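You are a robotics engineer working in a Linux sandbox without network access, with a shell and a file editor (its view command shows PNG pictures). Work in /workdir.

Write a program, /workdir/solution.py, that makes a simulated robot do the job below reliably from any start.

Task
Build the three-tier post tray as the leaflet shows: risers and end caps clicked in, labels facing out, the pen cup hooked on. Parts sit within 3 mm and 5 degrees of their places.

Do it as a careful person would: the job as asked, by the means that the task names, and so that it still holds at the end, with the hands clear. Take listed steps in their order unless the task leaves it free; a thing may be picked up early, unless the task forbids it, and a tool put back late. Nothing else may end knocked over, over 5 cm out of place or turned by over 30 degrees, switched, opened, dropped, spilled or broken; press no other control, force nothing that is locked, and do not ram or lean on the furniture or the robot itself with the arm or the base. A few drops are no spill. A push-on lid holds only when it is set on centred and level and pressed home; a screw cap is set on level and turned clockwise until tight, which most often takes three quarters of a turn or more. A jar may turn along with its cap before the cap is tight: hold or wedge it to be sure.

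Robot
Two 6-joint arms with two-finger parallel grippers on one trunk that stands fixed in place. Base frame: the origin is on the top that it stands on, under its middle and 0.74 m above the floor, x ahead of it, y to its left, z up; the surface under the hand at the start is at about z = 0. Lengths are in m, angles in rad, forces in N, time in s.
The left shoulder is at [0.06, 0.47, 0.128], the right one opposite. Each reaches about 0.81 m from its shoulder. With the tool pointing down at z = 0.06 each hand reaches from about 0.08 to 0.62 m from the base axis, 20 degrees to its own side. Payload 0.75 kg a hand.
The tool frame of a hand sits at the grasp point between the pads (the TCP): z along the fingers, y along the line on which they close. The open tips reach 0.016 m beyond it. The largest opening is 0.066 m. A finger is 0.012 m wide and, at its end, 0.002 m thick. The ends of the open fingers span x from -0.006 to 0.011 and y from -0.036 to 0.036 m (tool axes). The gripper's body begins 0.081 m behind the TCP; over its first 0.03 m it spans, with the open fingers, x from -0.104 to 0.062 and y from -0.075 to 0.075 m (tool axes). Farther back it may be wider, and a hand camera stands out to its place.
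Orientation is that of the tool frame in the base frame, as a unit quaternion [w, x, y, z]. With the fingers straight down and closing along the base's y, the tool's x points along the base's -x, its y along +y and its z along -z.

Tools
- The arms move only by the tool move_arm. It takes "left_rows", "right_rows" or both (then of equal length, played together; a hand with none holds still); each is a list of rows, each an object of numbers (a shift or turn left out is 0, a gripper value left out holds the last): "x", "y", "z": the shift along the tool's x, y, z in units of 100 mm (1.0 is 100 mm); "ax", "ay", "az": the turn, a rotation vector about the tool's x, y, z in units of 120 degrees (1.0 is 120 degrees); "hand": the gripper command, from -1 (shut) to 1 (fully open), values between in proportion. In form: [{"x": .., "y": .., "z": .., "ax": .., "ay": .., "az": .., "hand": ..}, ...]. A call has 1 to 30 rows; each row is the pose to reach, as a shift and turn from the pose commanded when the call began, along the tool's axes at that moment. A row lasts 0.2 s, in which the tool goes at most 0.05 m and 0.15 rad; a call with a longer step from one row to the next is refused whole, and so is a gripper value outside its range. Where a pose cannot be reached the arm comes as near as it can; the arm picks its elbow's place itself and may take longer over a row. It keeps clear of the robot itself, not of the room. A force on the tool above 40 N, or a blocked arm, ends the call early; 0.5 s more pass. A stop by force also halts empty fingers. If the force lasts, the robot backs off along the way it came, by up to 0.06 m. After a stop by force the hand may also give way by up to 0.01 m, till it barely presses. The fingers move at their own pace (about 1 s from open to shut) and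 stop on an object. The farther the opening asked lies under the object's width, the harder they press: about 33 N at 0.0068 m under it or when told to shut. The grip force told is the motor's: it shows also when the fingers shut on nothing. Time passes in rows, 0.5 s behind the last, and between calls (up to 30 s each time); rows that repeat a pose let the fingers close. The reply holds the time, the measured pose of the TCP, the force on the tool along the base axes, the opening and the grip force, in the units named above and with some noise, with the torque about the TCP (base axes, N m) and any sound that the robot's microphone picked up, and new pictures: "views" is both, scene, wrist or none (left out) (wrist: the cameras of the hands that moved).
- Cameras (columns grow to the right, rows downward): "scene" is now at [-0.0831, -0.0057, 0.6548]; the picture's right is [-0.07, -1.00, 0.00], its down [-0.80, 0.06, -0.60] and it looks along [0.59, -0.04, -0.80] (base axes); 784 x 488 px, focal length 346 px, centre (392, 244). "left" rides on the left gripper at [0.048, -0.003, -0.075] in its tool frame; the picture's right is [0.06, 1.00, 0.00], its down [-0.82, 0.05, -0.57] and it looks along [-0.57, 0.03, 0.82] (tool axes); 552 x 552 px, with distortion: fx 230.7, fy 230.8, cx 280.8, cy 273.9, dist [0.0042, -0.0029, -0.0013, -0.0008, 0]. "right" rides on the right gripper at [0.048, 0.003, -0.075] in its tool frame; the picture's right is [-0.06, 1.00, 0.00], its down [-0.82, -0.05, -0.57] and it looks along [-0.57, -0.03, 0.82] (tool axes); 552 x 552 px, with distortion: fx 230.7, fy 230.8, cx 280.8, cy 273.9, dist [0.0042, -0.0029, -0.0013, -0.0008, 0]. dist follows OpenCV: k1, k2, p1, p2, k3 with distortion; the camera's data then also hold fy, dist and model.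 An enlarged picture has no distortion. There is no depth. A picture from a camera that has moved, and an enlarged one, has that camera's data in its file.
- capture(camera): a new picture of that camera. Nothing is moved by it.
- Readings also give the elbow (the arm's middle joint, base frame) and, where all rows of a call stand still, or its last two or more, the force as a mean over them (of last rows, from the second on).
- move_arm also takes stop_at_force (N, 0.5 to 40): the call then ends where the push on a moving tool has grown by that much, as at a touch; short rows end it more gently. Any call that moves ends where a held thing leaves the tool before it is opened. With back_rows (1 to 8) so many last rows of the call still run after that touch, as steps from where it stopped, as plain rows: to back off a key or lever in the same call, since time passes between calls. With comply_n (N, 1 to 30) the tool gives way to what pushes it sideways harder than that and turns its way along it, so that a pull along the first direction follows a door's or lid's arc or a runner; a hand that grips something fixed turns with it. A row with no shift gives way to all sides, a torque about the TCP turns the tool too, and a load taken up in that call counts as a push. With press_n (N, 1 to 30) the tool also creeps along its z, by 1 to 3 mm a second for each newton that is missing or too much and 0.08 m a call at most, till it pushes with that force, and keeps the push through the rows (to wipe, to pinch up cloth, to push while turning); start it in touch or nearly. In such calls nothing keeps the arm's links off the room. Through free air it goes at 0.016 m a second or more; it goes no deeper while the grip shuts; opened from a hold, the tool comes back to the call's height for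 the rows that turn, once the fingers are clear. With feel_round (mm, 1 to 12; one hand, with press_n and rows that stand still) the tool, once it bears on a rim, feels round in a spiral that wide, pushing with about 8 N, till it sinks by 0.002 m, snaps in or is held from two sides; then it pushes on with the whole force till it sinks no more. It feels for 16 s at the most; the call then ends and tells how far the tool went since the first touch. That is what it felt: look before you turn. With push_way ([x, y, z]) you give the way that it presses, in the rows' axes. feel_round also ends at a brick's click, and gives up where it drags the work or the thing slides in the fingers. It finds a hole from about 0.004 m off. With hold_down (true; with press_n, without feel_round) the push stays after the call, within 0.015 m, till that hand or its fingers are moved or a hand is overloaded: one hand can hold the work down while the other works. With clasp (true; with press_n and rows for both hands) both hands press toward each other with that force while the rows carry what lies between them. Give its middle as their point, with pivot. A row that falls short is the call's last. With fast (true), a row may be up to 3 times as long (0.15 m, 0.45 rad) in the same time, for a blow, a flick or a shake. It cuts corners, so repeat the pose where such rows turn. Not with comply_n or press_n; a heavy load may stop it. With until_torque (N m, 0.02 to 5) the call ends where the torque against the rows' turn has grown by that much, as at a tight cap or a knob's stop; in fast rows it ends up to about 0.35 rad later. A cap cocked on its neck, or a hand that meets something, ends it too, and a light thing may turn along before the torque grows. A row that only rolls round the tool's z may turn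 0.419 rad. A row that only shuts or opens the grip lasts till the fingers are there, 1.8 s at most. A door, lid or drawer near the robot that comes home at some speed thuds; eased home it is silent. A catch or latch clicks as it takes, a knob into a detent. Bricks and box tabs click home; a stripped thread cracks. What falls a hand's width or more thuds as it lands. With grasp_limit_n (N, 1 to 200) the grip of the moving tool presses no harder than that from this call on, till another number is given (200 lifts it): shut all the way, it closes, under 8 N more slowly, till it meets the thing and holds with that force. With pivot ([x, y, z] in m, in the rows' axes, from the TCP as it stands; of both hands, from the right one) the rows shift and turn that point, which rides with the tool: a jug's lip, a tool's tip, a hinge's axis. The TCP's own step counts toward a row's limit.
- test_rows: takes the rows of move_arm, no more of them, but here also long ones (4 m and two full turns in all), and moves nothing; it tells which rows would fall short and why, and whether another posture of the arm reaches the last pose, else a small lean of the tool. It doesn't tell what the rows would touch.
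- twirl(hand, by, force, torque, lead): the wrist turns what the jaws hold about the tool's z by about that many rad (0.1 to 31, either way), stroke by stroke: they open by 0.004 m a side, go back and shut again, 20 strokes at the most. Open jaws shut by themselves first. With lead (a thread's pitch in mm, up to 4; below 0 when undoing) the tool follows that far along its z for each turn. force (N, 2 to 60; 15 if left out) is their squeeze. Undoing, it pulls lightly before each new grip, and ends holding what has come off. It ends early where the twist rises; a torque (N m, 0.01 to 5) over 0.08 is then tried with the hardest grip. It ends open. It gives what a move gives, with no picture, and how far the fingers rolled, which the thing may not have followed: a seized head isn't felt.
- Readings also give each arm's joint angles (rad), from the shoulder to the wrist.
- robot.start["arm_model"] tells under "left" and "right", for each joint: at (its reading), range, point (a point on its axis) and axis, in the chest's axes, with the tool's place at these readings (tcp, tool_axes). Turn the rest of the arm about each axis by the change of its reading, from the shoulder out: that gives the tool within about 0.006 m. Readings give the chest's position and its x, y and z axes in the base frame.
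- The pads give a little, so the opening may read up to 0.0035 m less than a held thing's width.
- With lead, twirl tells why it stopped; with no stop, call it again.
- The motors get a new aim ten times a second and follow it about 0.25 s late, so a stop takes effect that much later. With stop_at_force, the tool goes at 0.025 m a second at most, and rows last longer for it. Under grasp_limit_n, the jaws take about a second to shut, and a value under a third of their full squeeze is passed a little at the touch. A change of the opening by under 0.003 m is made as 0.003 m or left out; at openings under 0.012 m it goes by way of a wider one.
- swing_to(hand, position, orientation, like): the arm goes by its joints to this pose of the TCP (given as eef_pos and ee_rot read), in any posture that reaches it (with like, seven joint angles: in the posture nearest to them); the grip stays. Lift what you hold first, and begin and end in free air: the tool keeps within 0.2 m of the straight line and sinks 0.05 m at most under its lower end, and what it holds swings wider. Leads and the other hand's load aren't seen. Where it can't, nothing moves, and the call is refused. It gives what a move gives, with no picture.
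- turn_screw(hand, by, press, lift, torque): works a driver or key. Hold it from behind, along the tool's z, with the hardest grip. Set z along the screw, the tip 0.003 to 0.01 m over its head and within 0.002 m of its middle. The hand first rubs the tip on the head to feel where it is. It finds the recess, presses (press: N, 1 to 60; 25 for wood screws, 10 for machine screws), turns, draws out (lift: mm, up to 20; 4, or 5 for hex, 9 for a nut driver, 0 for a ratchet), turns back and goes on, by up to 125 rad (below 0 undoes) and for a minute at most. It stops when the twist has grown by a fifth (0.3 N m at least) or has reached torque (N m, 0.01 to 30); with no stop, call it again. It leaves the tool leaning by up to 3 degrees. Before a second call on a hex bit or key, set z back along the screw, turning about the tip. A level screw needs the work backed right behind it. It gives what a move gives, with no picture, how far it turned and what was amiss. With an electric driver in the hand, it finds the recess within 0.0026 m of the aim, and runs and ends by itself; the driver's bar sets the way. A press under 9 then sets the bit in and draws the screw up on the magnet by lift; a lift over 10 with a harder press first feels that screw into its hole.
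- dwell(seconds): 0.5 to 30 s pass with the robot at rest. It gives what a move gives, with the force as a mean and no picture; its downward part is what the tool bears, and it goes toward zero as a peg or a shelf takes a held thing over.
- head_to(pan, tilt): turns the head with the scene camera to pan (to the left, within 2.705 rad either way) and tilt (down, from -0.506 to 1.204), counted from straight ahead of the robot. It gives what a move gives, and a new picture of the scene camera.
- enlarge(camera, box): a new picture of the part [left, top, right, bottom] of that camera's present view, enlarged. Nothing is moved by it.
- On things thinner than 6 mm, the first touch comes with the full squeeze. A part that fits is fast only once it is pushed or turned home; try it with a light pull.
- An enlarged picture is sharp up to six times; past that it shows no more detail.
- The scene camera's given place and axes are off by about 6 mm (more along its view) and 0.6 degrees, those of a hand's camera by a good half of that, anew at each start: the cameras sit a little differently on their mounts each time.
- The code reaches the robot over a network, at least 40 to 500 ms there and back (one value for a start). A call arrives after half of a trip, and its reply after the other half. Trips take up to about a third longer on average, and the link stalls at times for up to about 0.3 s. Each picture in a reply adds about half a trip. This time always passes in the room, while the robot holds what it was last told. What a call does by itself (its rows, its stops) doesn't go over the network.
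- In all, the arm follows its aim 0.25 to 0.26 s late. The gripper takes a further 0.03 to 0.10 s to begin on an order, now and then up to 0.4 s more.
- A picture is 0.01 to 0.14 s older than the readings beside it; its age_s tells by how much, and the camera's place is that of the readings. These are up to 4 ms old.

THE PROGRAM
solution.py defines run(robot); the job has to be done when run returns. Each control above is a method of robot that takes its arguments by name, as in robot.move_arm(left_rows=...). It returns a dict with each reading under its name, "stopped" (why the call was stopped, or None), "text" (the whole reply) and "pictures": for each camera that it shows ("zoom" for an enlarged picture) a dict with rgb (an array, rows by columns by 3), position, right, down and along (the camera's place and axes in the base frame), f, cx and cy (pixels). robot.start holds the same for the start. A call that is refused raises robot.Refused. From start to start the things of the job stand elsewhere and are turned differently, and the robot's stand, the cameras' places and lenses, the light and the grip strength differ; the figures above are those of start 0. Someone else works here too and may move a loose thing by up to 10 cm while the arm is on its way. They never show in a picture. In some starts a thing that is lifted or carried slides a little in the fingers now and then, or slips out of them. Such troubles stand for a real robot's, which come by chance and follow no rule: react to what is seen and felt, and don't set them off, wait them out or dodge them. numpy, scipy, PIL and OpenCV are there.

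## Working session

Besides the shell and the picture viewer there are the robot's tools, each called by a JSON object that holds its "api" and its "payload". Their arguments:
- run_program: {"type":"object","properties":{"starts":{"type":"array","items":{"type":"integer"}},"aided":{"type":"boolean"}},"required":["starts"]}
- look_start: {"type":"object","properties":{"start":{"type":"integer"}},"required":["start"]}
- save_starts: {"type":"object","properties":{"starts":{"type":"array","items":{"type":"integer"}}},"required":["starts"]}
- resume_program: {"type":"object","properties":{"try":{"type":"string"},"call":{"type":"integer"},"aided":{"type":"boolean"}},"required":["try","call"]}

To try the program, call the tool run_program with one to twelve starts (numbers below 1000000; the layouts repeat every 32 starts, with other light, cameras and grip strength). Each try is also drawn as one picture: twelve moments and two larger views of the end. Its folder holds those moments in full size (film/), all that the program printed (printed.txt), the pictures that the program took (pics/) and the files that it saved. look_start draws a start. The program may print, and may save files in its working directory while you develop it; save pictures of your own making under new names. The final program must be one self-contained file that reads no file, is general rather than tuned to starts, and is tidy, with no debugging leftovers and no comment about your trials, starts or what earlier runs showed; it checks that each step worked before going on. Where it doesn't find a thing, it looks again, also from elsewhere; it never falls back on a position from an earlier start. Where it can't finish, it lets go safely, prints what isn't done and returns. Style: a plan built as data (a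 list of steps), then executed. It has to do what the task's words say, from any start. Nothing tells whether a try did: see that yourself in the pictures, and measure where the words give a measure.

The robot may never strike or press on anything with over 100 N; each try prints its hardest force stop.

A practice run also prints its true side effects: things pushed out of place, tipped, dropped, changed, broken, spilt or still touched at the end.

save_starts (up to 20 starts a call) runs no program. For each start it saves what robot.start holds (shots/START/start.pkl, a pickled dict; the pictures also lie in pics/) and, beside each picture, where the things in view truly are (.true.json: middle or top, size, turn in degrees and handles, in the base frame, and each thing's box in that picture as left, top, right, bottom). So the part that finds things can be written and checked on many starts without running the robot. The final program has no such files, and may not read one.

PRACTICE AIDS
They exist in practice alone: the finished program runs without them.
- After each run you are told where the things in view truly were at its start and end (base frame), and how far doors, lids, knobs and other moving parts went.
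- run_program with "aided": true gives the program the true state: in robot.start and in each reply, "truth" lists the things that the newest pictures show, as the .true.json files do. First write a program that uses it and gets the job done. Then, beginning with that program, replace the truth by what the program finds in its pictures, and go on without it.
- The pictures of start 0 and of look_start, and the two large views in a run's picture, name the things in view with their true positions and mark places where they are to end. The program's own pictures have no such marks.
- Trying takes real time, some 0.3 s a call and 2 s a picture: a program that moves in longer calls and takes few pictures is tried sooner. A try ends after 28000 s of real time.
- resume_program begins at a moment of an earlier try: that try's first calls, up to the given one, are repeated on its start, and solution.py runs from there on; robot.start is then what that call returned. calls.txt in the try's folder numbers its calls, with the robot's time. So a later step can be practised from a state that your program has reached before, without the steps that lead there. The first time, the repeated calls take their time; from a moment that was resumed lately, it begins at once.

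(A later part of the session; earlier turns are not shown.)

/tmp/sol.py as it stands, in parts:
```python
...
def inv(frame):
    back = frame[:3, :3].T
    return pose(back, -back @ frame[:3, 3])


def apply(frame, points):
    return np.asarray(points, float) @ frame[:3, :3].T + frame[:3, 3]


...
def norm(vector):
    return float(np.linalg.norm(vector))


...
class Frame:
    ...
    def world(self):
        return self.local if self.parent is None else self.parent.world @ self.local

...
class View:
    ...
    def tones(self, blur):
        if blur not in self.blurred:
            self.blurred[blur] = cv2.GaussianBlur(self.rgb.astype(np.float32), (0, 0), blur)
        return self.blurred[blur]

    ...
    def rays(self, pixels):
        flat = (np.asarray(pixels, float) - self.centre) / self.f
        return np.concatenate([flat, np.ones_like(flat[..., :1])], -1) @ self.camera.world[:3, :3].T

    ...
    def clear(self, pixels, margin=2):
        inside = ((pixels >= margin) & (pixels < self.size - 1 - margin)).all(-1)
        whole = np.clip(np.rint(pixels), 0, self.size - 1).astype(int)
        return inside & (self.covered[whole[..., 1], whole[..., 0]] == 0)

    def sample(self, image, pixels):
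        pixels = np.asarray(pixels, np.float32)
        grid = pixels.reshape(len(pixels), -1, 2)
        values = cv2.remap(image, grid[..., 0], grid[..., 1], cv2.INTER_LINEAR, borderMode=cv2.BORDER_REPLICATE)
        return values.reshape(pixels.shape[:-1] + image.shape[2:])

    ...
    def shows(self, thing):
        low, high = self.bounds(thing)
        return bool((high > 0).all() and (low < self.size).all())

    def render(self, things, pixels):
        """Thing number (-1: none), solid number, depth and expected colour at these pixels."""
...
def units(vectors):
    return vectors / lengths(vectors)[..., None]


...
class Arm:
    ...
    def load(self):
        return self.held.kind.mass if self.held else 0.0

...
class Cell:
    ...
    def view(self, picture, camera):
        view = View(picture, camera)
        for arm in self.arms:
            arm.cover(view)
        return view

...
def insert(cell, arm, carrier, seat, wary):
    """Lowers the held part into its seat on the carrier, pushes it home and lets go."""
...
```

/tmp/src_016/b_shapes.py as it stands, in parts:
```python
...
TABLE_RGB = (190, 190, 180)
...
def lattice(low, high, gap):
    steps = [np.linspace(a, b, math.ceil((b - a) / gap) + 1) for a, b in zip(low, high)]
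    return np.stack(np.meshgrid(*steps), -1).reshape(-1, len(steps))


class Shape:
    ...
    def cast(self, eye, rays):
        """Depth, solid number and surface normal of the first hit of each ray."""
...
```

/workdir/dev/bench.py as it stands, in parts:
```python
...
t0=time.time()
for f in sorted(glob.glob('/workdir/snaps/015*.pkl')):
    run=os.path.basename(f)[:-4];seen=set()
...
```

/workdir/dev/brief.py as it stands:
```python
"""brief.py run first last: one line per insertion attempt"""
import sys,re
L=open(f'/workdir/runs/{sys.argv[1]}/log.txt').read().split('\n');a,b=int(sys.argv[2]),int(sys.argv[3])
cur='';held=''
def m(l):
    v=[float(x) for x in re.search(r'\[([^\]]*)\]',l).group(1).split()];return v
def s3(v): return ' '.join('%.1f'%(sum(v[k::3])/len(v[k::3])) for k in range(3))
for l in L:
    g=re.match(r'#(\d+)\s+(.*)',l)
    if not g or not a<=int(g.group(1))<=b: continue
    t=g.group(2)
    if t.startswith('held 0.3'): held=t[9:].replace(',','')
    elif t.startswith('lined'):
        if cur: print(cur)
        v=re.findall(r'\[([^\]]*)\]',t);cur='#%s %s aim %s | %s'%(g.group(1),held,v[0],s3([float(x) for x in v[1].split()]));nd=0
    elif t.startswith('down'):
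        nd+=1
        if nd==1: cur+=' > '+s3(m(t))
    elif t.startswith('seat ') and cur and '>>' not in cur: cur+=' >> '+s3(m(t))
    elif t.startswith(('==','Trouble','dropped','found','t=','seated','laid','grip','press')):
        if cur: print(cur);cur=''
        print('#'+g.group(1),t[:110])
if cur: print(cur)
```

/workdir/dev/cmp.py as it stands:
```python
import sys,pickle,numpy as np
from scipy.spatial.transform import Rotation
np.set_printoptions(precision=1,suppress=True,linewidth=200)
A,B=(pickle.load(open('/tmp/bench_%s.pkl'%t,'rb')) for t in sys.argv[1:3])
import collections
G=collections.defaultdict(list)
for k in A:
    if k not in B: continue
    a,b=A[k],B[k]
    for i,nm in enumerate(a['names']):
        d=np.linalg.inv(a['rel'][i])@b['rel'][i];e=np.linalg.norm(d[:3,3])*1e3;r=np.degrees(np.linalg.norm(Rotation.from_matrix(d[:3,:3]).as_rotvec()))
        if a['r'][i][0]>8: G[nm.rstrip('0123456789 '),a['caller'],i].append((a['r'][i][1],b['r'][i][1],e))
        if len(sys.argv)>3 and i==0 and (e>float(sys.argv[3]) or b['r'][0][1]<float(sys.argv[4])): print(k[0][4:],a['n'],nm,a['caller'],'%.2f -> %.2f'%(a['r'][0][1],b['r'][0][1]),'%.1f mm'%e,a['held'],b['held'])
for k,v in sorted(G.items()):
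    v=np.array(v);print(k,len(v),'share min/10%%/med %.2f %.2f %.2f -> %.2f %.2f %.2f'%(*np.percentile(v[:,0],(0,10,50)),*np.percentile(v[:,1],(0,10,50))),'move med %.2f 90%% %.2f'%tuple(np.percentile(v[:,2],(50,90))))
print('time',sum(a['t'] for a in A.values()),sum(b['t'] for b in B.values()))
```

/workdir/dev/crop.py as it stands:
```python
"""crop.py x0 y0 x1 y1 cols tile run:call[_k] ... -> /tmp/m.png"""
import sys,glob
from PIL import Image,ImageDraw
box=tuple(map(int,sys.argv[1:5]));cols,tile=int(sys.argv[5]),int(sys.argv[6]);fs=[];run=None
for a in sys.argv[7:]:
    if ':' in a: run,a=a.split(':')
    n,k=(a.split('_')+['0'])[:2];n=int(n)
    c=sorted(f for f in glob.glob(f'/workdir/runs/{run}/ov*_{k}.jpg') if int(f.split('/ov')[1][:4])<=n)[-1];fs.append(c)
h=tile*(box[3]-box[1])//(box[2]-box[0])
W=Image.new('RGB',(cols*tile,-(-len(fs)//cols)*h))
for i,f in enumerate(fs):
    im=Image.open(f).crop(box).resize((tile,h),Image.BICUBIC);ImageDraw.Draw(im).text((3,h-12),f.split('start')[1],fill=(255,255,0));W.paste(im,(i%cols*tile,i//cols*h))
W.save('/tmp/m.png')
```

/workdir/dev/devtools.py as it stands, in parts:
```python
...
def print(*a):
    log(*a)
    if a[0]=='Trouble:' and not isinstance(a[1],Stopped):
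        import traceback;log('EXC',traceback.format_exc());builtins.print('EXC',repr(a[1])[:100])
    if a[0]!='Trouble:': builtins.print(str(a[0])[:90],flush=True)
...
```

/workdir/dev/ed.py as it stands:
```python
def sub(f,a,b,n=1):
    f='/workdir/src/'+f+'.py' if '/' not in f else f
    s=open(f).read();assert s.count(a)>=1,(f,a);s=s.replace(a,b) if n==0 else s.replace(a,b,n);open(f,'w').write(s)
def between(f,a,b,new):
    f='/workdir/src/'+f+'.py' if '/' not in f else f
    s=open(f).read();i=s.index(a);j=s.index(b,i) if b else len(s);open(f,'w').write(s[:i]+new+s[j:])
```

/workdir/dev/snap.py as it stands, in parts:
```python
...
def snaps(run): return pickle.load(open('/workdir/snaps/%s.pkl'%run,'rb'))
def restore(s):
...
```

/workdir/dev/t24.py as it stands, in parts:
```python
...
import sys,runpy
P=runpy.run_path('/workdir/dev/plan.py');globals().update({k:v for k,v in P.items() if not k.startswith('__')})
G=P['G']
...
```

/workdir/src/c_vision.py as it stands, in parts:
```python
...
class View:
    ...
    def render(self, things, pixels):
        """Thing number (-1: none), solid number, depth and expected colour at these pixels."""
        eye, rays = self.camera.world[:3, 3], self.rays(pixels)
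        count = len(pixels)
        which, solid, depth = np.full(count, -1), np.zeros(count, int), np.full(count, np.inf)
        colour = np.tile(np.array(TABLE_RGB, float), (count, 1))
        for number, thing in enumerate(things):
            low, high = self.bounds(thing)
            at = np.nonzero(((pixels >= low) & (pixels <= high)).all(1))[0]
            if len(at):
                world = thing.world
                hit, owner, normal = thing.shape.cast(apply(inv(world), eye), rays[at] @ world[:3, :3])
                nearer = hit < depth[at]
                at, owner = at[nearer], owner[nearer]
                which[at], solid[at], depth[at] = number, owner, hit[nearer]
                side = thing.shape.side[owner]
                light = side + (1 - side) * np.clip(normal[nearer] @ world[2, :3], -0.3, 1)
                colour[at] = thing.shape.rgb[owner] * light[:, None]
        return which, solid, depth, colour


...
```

View /tmp/m.png

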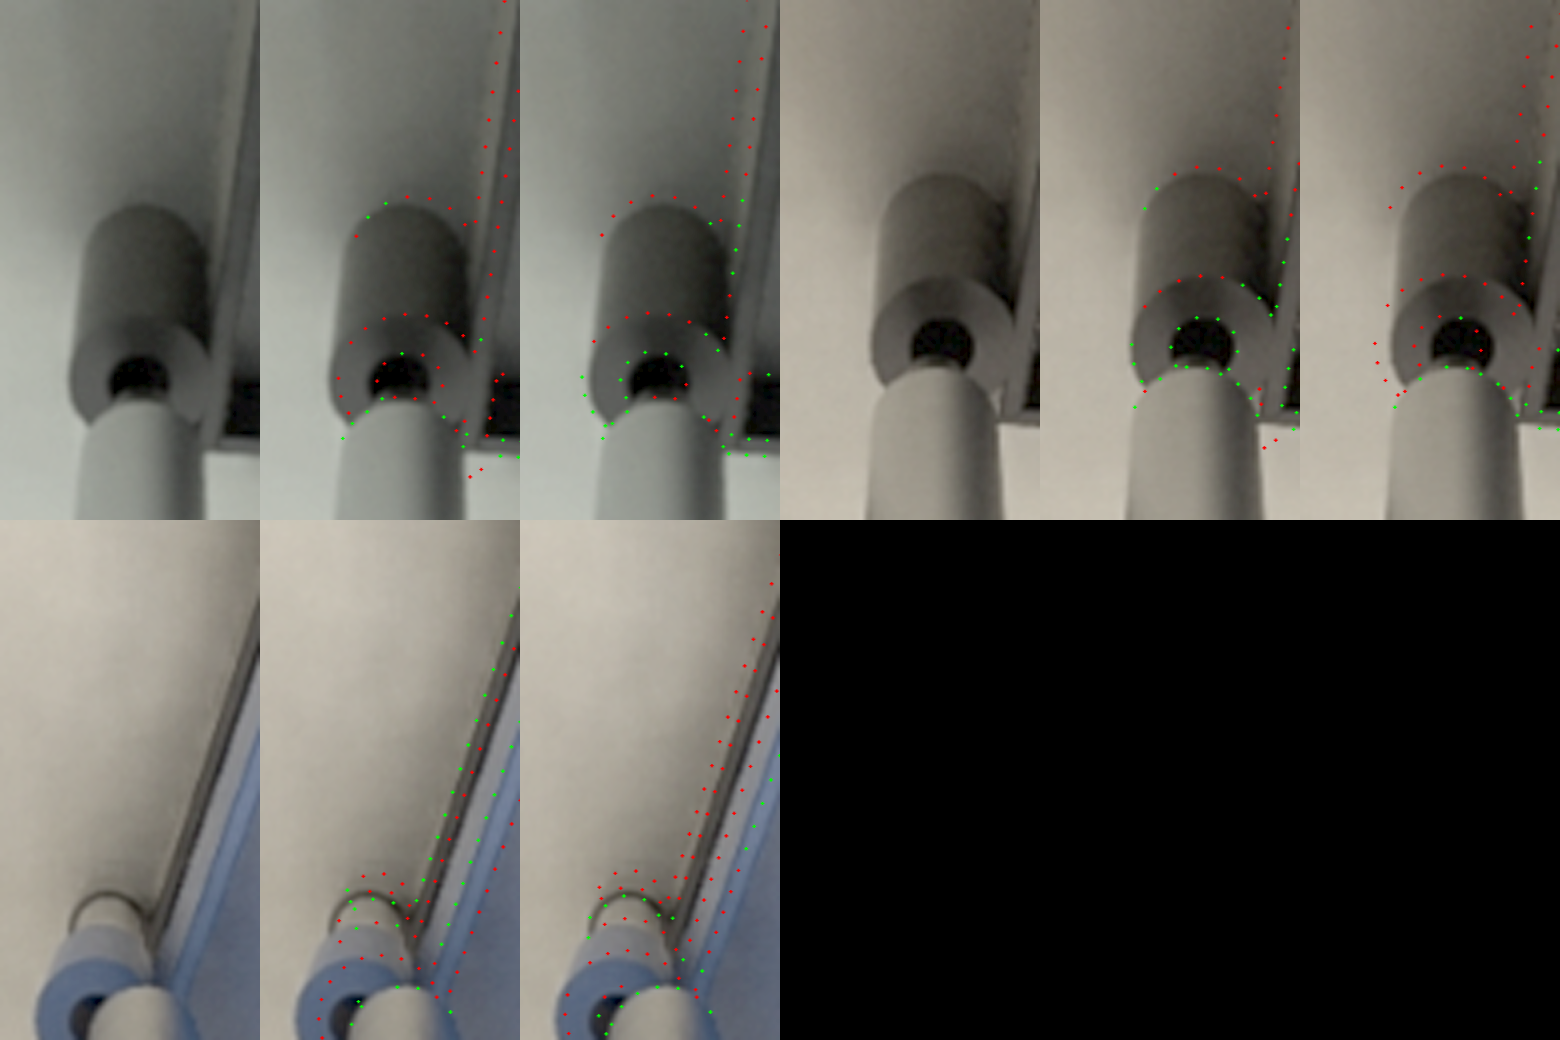

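```bash
cd /workdir && sed -n 1,60p src/b_shapes.py && cd dev && cat > t27.py <<'EOF'
"""measured brightness of tray faces against the angle of view"""
from snap import *
import collections,builtins
D=collections.defaultdict(list)
for run in ('018_start33','018_start44','018_start38','015_start2','015_start4','015_start15'):
    S=[s for s in snaps(run) if s['caller']=='look' or s['caller']=='observe']
    for s in S[::5]:
        if not s['result'] or min(r[1] for r in s['result'])<0.5: continue
        c,views,focus=restore(s)
        for f,l in zip(c.world.frames,s['after']): f.local=l
        v=views[0];px=lattice((4,4),(548,548),5.0) if 0 else np.stack(np.meshgrid(np.arange(4,548,5.),np.arange(4,548,5.)),-1).reshape(-1,2)
        px=px[v.clear(px)];T=[t for t in c.world.things if v.shows(t)]
        which,solid,depth,col=v.render(T,px)
        ok=np.ones(len(px),bool)
        for d in((1.5,0),(-1.5,0),(0,1.5),(0,-1.5)):
            w2,s2,_,c2=v.render(T,px+d);ok&=(w2==which)&(s2==solid)&(np.abs(c2-col).sum(1)<8)
        img=v.sample(v.tones(.5),px);tab=np.median(img[(which<0)&(v.rays(px)[:,2]<-.7)],axis=0)
        if not np.isfinite(tab).all(): continue
        img=img*np.array(TABLE_RGB)/tab;rays=v.rays(px);eye=v.camera.world[:3,3]
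        for k,t in enumerate(T):
            at=np.nonzero(ok&(which==k))[0]
            if not len(at) or t.name.split()[0] in('riser','leaflet'): continue
            W=t.world;hit,ow,nm=t.shape.cast(apply(inv(W),eye),rays[at]@W[:3,:3]);nm=nm@W[:3,:3].T
            cos=np.abs((nm*units(rays[at])).sum(1));p=apply(inv(W),eye+rays[at]*hit[:,None]);out=((nm@W[:3,:3])[:,:2]*p[:,:2]).sum(1)>0
            for i,cs,n,o in zip(at,cos,nm,out):
                D[t.name.rstrip('0123456789 '),'top' if n[2]>.7 else 'out' if o or 'tray' not in t.name else 'in',min(int(cs*10),5)].append(np.r_[img[i],col[i]])
for name in ('black tray','blue tray','orange tray','green label','divider','pen cup','end cap','rack'):
    for face in('top','out','in'):
        builtins.print(name,face,' | '.join('%d:%s'%(b,','.join('%d'%x for x in np.median(D[name,face,b],0)[:3])) for b in range(6) if len(D[name,face,b])>15),'model',np.median(D[name,face,5],0)[3:].round() if D[name,face,5] else '')
EOF
python3 t27.py 2>&1 | grep -v -i warn
```

```text
# ---------------------------------------------------------------- shapes

TABLE_RGB = (190, 190, 180)
BLACK, BLUE, ORANGE = (64, 64, 63), (45, 80, 135), (182, 90, 22)
GREEN, YELLOW, RED = (55, 130, 62), (190, 152, 35), (172, 56, 48)
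WOOD, STEEL, GREY, WHITE = (156, 123, 80), (140, 135, 120), (100, 102, 98), (200, 200, 190)
HOLE, SOOT = (12, 12, 12), (40, 40, 38)
RING = np.array([rz(k * 30 * DEG)[:3, 0] for k in range(12)])


def lattice(low, high, gap):
    steps = [np.linspace(a, b, math.ceil((b - a) / gap) + 1) for a, b in zip(low, high)]
    return np.stack(np.meshgrid(*steps), -1).reshape(-1, len(steps))


class Shape:
    """Boxes and upright cones in a part's own frame, given in mm, with their edges."""

    def __init__(self):
        self.boxes, self.cones = [], []

    def box(self, x, y, z, rgb, side=0.6, trim=0.0):
        """side: brightness of upright faces; trim: how far the upright corners are rounded."""
        self.boxes.append((*np.sort([x, y, z]).ravel() * MM, *rgb, side, trim * MM))
        return self

    def cone(self, x, y, z, radii, rgb, side=0.6):
        self.cones.append((*np.array([x, y, *z, *radii]) * MM, *rgb, side))
        return self

    def done(self):
        boxes = np.array(self.boxes, float).reshape(-1, 11)
        self.cones = np.array(self.cones, float).reshape(-1, 10)
        self.low, self.high = boxes[:, 0:6:2], boxes[:, 1:6:2]
        self.rgb = np.vstack([boxes[:, 6:9], self.cones[:, 6:9]])
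        self.side = np.concatenate([boxes[:, 9], self.cones[:, 9]])
        lines = []
        for index, (low, high) in enumerate(zip(self.low, self.high)):
            trim = boxes[index, 10]
            for axis in range(2 if trim else 3):
                others = [k for k in range(3) if k != axis]
                for a in (low[others[0]], high[others[0]]):
                    for b in (low[others[1]], high[others[1]]):
                        ends = np.array([low + trim, high - trim])
                        ends[:, others] = a, b
                        lines.append((*ends.ravel(), index))
        self.lines = np.array(lines).reshape(-1, 7)
        self.hulls = [lattice(low, high, 9) for low, high in zip(self.low, self.high)]
        dots = [lattice(low, high, 0.012) for low, high in zip(self.low, self.high)]
        for x, y, z0, z1, r0, r1 in self.cones[:, :6]:
            rings = [RING * radius + (x, y, z) for z, radius in np.linspace((z0, r0), (z1, r1), 2 + int((z1 - z0) / 0.012))]
            self.hulls.append(np.vstack([rings[0], rings[-1]]))
            dots += [ring[::2] for ring in rings]
        self.hull, dots = np.vstack(self.hulls), np.vstack(dots)
        self.dots = dots[np.unique(np.rint(dots / 0.006), axis=0, return_index=True)[1]]
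        self.least, self.most = self.hull.min(0), self.hull.max(0)
        self.corners, self.middle = lattice(self.least, self.most, 9), (self.least + self.most) / 2
        self.radius = norm(self.most - self.middle)
        return self
  return _methods._mean(a, axis=axis, dtype=dtype,
  ret = um.true_divide(
black tray top 2:36,35,31 | 3:48,48,45 | 4:52,52,53 | 5:64,64,64 model [58. 58. 57.]
black tray out 0:107,108,102 | 1:75,75,70 | 2:69,69,64 | 3:48,48,45 | 4:60,60,57 | 5:46,46,44 model [38. 38. 38.]
black tray in 0:30,30,28 | 1:16,15,12 | 2:25,25,26 | 3:15,15,15 | 4:9,9,8 | 5:9,9,7 model [38. 38. 38.]
blue tray top 2:50,86,146 | 3:60,103,178 | 4:36,64,111 | 5:64,96,155 model [ 40.  72. 121.]
blue tray out 0:87,100,132 | 1:90,101,120 | 2:86,98,119 | 3:80,98,133 | 4:41,54,74 | 5:39,55,85 model [27. 48. 81.]
blue tray in 0:91,94,100 | 1:23,46,91 | 2:21,47,90 | 3:19,43,88 | 4:11,29,65 | 5:13,33,73 model [27. 48. 81.]
orange tray top 1:230,114,33 | 2:206,104,29 | 3:201,104,29 | 4:185,94,20 | 5:155,81,26 model [164.  81.  20.]
orange tray out 1:111,73,53 | 2:144,91,64 | 3:145,88,55 | 4:141,80,45 | 5:90,46,15 model [109.  54.  13.]
orange tray in 1:95,67,51 | 2:107,69,46 | 3:101,35,0 | 4:99,32,0 | 5:102,33,0 model [109.  54.  13.]
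green label top 5:34,67,37 model [ 55. 130.  62.]
green label out 2:77,98,75 | 3:61,90,59 | 4:68,90,64 | 5:42,74,44 model [33. 78. 37.]
green label in  model 
divider top 1:184,182,175 | 2:154,151,140 | 3:174,173,164 | 4:130,123,114 | 5:126,112,99 model [200. 200. 190.]
divider out 0:144,100,63 | 1:142,127,107 | 2:99,86,67 | 3:97,81,65 | 4:124,87,64 | 5:133,95,76 model [110. 110. 104.]
divider in  model 
pen cup top 5:71,70,66 model [100. 102.  98.]
pen cup out 0:98,97,91 | 1:44,45,44 | 2:98,98,92 | 3:88,87,83 | 4:80,79,76 | 5:53,52,49 model [60. 61. 59.]
pen cup in  model 
end cap top 3:43,40,34 | 4:47,43,41 | 5:48,47,46 model [40. 40. 38.]
end cap out 1:54,44,29 | 2:50,42,29 | 3:40,33,24 | 4:36,30,20 | 5:29,25,19 model [32. 32. 30.]
end cap in  model 
rack top 1:173,143,96 | 2:122,98,64 | 3:172,137,91 | 4:172,137,91 | 5:147,118,81 model [156. 123.  80.]
rack out 0:140,124,98 | 1:113,99,76 | 2:113,94,66 | 3:92,76,51 | 4:88,71,47 | 5:90,71,46 model [94. 74. 48.]
rack in  model 
```

```bash
cd /workdir/dev && sed -i "s#snaps/015\*.pkl#snaps/01*.pkl#" bench.py && export OMP_NUM_THREADS=1 && (python3 bench.py base 4 > /tmp/b1.txt 2>&1 &) ; sleep 8; cd /workdir && cp -r src /tmp/src_018 && cat > /tmp/e1.py <<'EOF'
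import sys;sys.path.insert(0,'/workdir/dev')
from ed import *
between('c_vision','                world = thing.world\n                hit, owner, normal','        return which, solid, depth, colour','''                world = thing.world
                origin, ways = apply(inv(world), eye), rays[at] @ world[:3, :3]
                hit, owner, normal = thing.shape.cast(origin, ways)
                nearer = hit < depth[at]
                at, ways, hit, owner, normal = (each[nearer] for each in (at, ways, hit, owner, normal))
                which[at], solid[at], depth[at] = number, owner, hit
                colour[at] = thing.shape.shade(owner, origin + ways * hit[:, None], normal, units(ways), world[2, :3])
''')
sub('b_shapes','''        self.radius = norm(self.most - self.middle)
        return self
''','''        self.radius = norm(self.most - self.middle)
        return self

    def shade(self, solids, points, normals, ways, up):
        """Colours in light from above. Inner walls are darker; outer ones mirror the table at a glancing view."""
        side, upright = self.side[solids], 1 - np.clip(normals @ up, -0.3, 1)
        outer = ((points - self.middle) * normals).sum(1) > 0
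        light = 1 - upright * (1 - side * np.where(outer, 1, 0.7))
        sheen = 0.28 * (1 - np.abs((normals * ways).sum(1))) ** 3 * outer * np.minimum(upright, 1)
        return np.sqrt((self.rgb[solids] * light[:, None]) ** 2 + np.outer(sheen, np.square(TABLE_RGB)))
''')
EOF
python3 /tmp/e1.py && cd dev && python3 bench.py sheen 4; sleep 5; cat /tmp/b1.txt; python3 cmp.py base sheen
```

```text
749 fits 229.41858434677124
749 fits 237.62142300605774
('black tray', 'look', 0) 17 share min/10%/med 0.00 0.52 0.65 -> 0.00 0.53 0.65 move med 0.23 90% 2.09
('black tray', 'observe', 0) 15 share min/10%/med 0.36 0.48 0.64 -> 0.32 0.36 0.67 move med 2.53 90% 5.62
('black tray', 'observe', 1) 183 share min/10%/med 0.14 0.60 0.70 -> 0.13 0.59 0.71 move med 0.20 90% 1.59
('black tray', 'watch', 1) 26 share min/10%/med 0.59 0.65 0.81 -> 0.66 0.79 0.87 move med 0.09 90% 0.28
('blue tray', 'look', 0) 16 share min/10%/med 0.16 0.38 0.51 -> 0.15 0.35 0.48 move med 0.07 90% 0.49
('blue tray', 'observe', 0) 41 share min/10%/med 0.10 0.42 0.56 -> 0.15 0.55 0.60 move med 0.44 90% 1.95
('blue tray', 'observe', 1) 121 share min/10%/med 0.22 0.31 0.63 -> 0.42 0.53 0.64 move med 0.19 90% 0.52
('blue tray', 'watch', 0) 5 share min/10%/med 0.67 0.68 0.72 -> 0.68 0.71 0.80 move med 0.33 90% 0.37
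('blue tray', 'watch', 1) 14 share min/10%/med 0.27 0.38 0.67 -> 0.68 0.74 0.79 move med 0.24 90% 0.54
('divider', 'look', 0) 9 share min/10%/med 0.20 0.30 0.69 -> 0.22 0.34 0.74 move med 0.30 90% 0.37
('divider', 'observe', 0) 40 share min/10%/med 0.46 0.55 0.74 -> 0.50 0.58 0.76 move med 0.11 90% 0.33
('divider', 'watch', 0) 2 share min/10%/med 0.79 0.79 0.79 -> 0.79 0.79 0.79 move med 0.09 90% 0.10
('end cap', 'look', 0) 11 share min/10%/med 0.00 0.28 0.58 -> 0.00 0.29 0.58 move med 0.15 90% 0.51
('end cap', 'observe', 0) 27 share min/10%/med 0.17 0.52 0.70 -> 0.20 0.46 0.68 move med 0.48 90% 2.42
('end cap', 'watch', 0) 1 share min/10%/med 0.54 0.54 0.54 -> 0.50 0.50 0.50 move med 0.47 90% 0.47
('green label', 'look', 0) 24 share min/10%/med 0.23 0.42 0.56 -> 0.28 0.51 0.58 move med 0.20 90% 0.66
('green label', 'observe', 0) 26 share min/10%/med 0.28 0.34 0.46 -> 0.34 0.40 0.58 move med 0.23 90% 1.11
('green label', 'watch', 0) 5 share min/10%/med 0.24 0.26 0.44 -> 0.35 0.36 0.58 move med 0.19 90% 1.02
('orange tray', 'look', 0) 8 share min/10%/med 0.49 0.50 0.59 -> 0.45 0.48 0.56 move med 1.15 90% 1.50
('orange tray', 'observe', 0) 22 share min/10%/med 0.25 0.33 0.70 -> 0.22 0.35 0.62 move med 0.56 90% 1.15
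('orange tray', 'observe', 1) 66 share min/10%/med 0.37 0.58 0.71 -> 0.39 0.53 0.64 move med 0.10 90% 0.60
('orange tray', 'watch', 0) 3 share min/10%/med 0.74 0.75 0.81 -> 0.68 0.69 0.71 move med 0.25 90% 0.54
('orange tray', 'watch', 1) 4 share min/10%/med 0.76 0.77 0.78 -> 0.66 0.67 0.69 move med 0.10 90% 0.18
('pen cup', 'look', 0) 4 share min/10%/med 0.35 0.37 0.44 -> 0.35 0.37 0.43 move med 0.17 90% 0.46
('pen cup', 'observe', 0) 6 share min/10%/med 0.35 0.41 0.63 -> 0.37 0.43 0.62 move med 0.08 90% 0.20
('red label', 'look', 0) 11 share min/10%/med 0.47 0.54 0.62 -> 0.60 0.61 0.64 move med 0.73 90% 0.89
('red label', 'observe', 0) 13 share min/10%/med 0.28 0.41 0.54 -> 0.37 0.43 0.61 move med 0.19 90% 0.98
('red label', 'watch', 0) 1 share min/10%/med 0.51 0.51 0.51 -> 0.71 0.71 0.71 move med 0.06 90% 0.06
('riser', 'look', 0) 111 share min/10%/med 0.04 0.37 0.52 -> 0.04 0.37 0.51 move med 0.06 90% 0.21
('riser', 'observe', 0) 274 share min/10%/med 0.09 0.44 0.60 -> 0.09 0.44 0.60 move med 0.04 90% 0.23
('riser', 'watch', 0) 24 share min/10%/med 0.08 0.60 0.71 -> 0.08 0.61 0.71 move med 0.19 90% 0.48
('yellow label', 'look', 0) 12 share min/10%/med 0.43 0.45 0.50 -> 0.37 0.45 0.55 move med 0.27 90% 0.39
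('yellow label', 'observe', 0) 18 share min/10%/med 0.48 0.54 0.66 -> 0.60 0.65 0.73 move med 0.15 90% 0.73
('yellow label', 'watch', 0) 1 share min/10%/med 0.75 0.75 0.75 -> 0.90 0.90 0.90 move med 0.51 90% 0.51
time 190.73280447799996 184.80033228200008
```

```bash
cd /workdir && export OMP_NUM_THREADS=1 && python3 - <<'EOF'
import sys;sys.path.insert(0,'/workdir/dev')
from ed import *
sub('b_shapes','(1 - side * np.where(outer, 1, 0.7))','(1 - side)')
sub('b_shapes','Inner walls are darker; outer ones mirror','Outer walls mirror')
EOF
cd dev; (python3 bench.py sheen2 4 > /tmp/b1.txt 2>&1 &) ; sleep 10; sed -i 's/sheen = 0.28/sheen = 0.18/' ../src/b_shapes.py; python3 bench.py sheen3 4; sleep 8; python3 - <<'EOF'
import pickle,collections,numpy as np
T=['base','sheen','sheen2','sheen3'];B=[pickle.load(open(f'/tmp/bench_{t}.pkl','rb')) for t in T]
G=collections.defaultdict(list)
for k in B[0]:
    for i,nm in enumerate(B[0][k]['names']):
        if B[0][k]['r'][i][0]>8 and 'riser' not in nm:
            g=nm.rstrip('0123456789 ');g='label' if 'label' in g else g
            G[g,'held' if B[0][k]['caller']=='observe' and i==0 else 'scene' if B[0][k]['caller']=='watch' else 'hand'].append([b[k]['r'][i][1] for b in B]+[b[k]['r'][i][0] for b in B])
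for k,v in sorted(G.items()):
    v=np.array(v)
    if len(v)>9: print(k,len(v),'10%',np.percentile(v[:,:4],10,axis=0).round(2),'mean',v[:,:4].mean(0).round(2),'due',v[:,4:].mean(0).round())
EOF
```

```text
749 fits 221.93920040130615
('black tray', 'hand') 200 10% [0.58 0.58 0.6  0.62] mean [0.69 0.7  0.73 0.73] due [101. 113.  98.  97.]
('black tray', 'held') 15 10% [0.48 0.36 0.5  0.46] mean [0.62 0.61 0.61 0.63] due [489. 517. 459. 456.]
('black tray', 'scene') 26 10% [0.65 0.79 0.8  0.8 ] mean [0.77 0.85 0.86 0.86] due [265. 281. 251. 243.]
('blue tray', 'hand') 137 10% [0.31 0.48 0.53 0.51] mean [0.55 0.62 0.67 0.66] due [101. 115. 101.  98.]
('blue tray', 'held') 41 10% [0.42 0.55 0.58 0.58] mean [0.53 0.62 0.65 0.64] due [341. 384. 341. 330.]
('blue tray', 'scene') 19 10% [0.44 0.72 0.75 0.72] mean [0.65 0.78 0.81 0.8 ] due [293. 328. 289. 276.]
('divider', 'held') 40 10% [0.55 0.58 0.58 0.57] mean [0.71 0.74 0.74 0.73] due [107. 103. 103. 105.]
('end cap', 'hand') 11 10% [0.28 0.29 0.28 0.3 ] mean [0.49 0.48 0.48 0.5 ] due [32. 36. 36. 35.]
('end cap', 'held') 27 10% [0.52 0.46 0.46 0.41] mean [0.65 0.64 0.64 0.65] due [32. 34. 34. 33.]
('label', 'hand') 47 10% [0.43 0.49 0.49 0.48] mean [0.56 0.6  0.6  0.59] due [52. 53. 54. 54.]
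('label', 'held') 57 10% [0.38 0.45 0.45 0.44] mean [0.53 0.62 0.62 0.61] due [41. 39. 39. 39.]
('orange tray', 'hand') 74 10% [0.56 0.52 0.57 0.57] mean [0.68 0.62 0.66 0.67] due [220. 250. 224. 221.]
('orange tray', 'held') 22 10% [0.33 0.35 0.36 0.36] mean [0.63 0.56 0.61 0.61] due [392. 447. 405. 399.]
```

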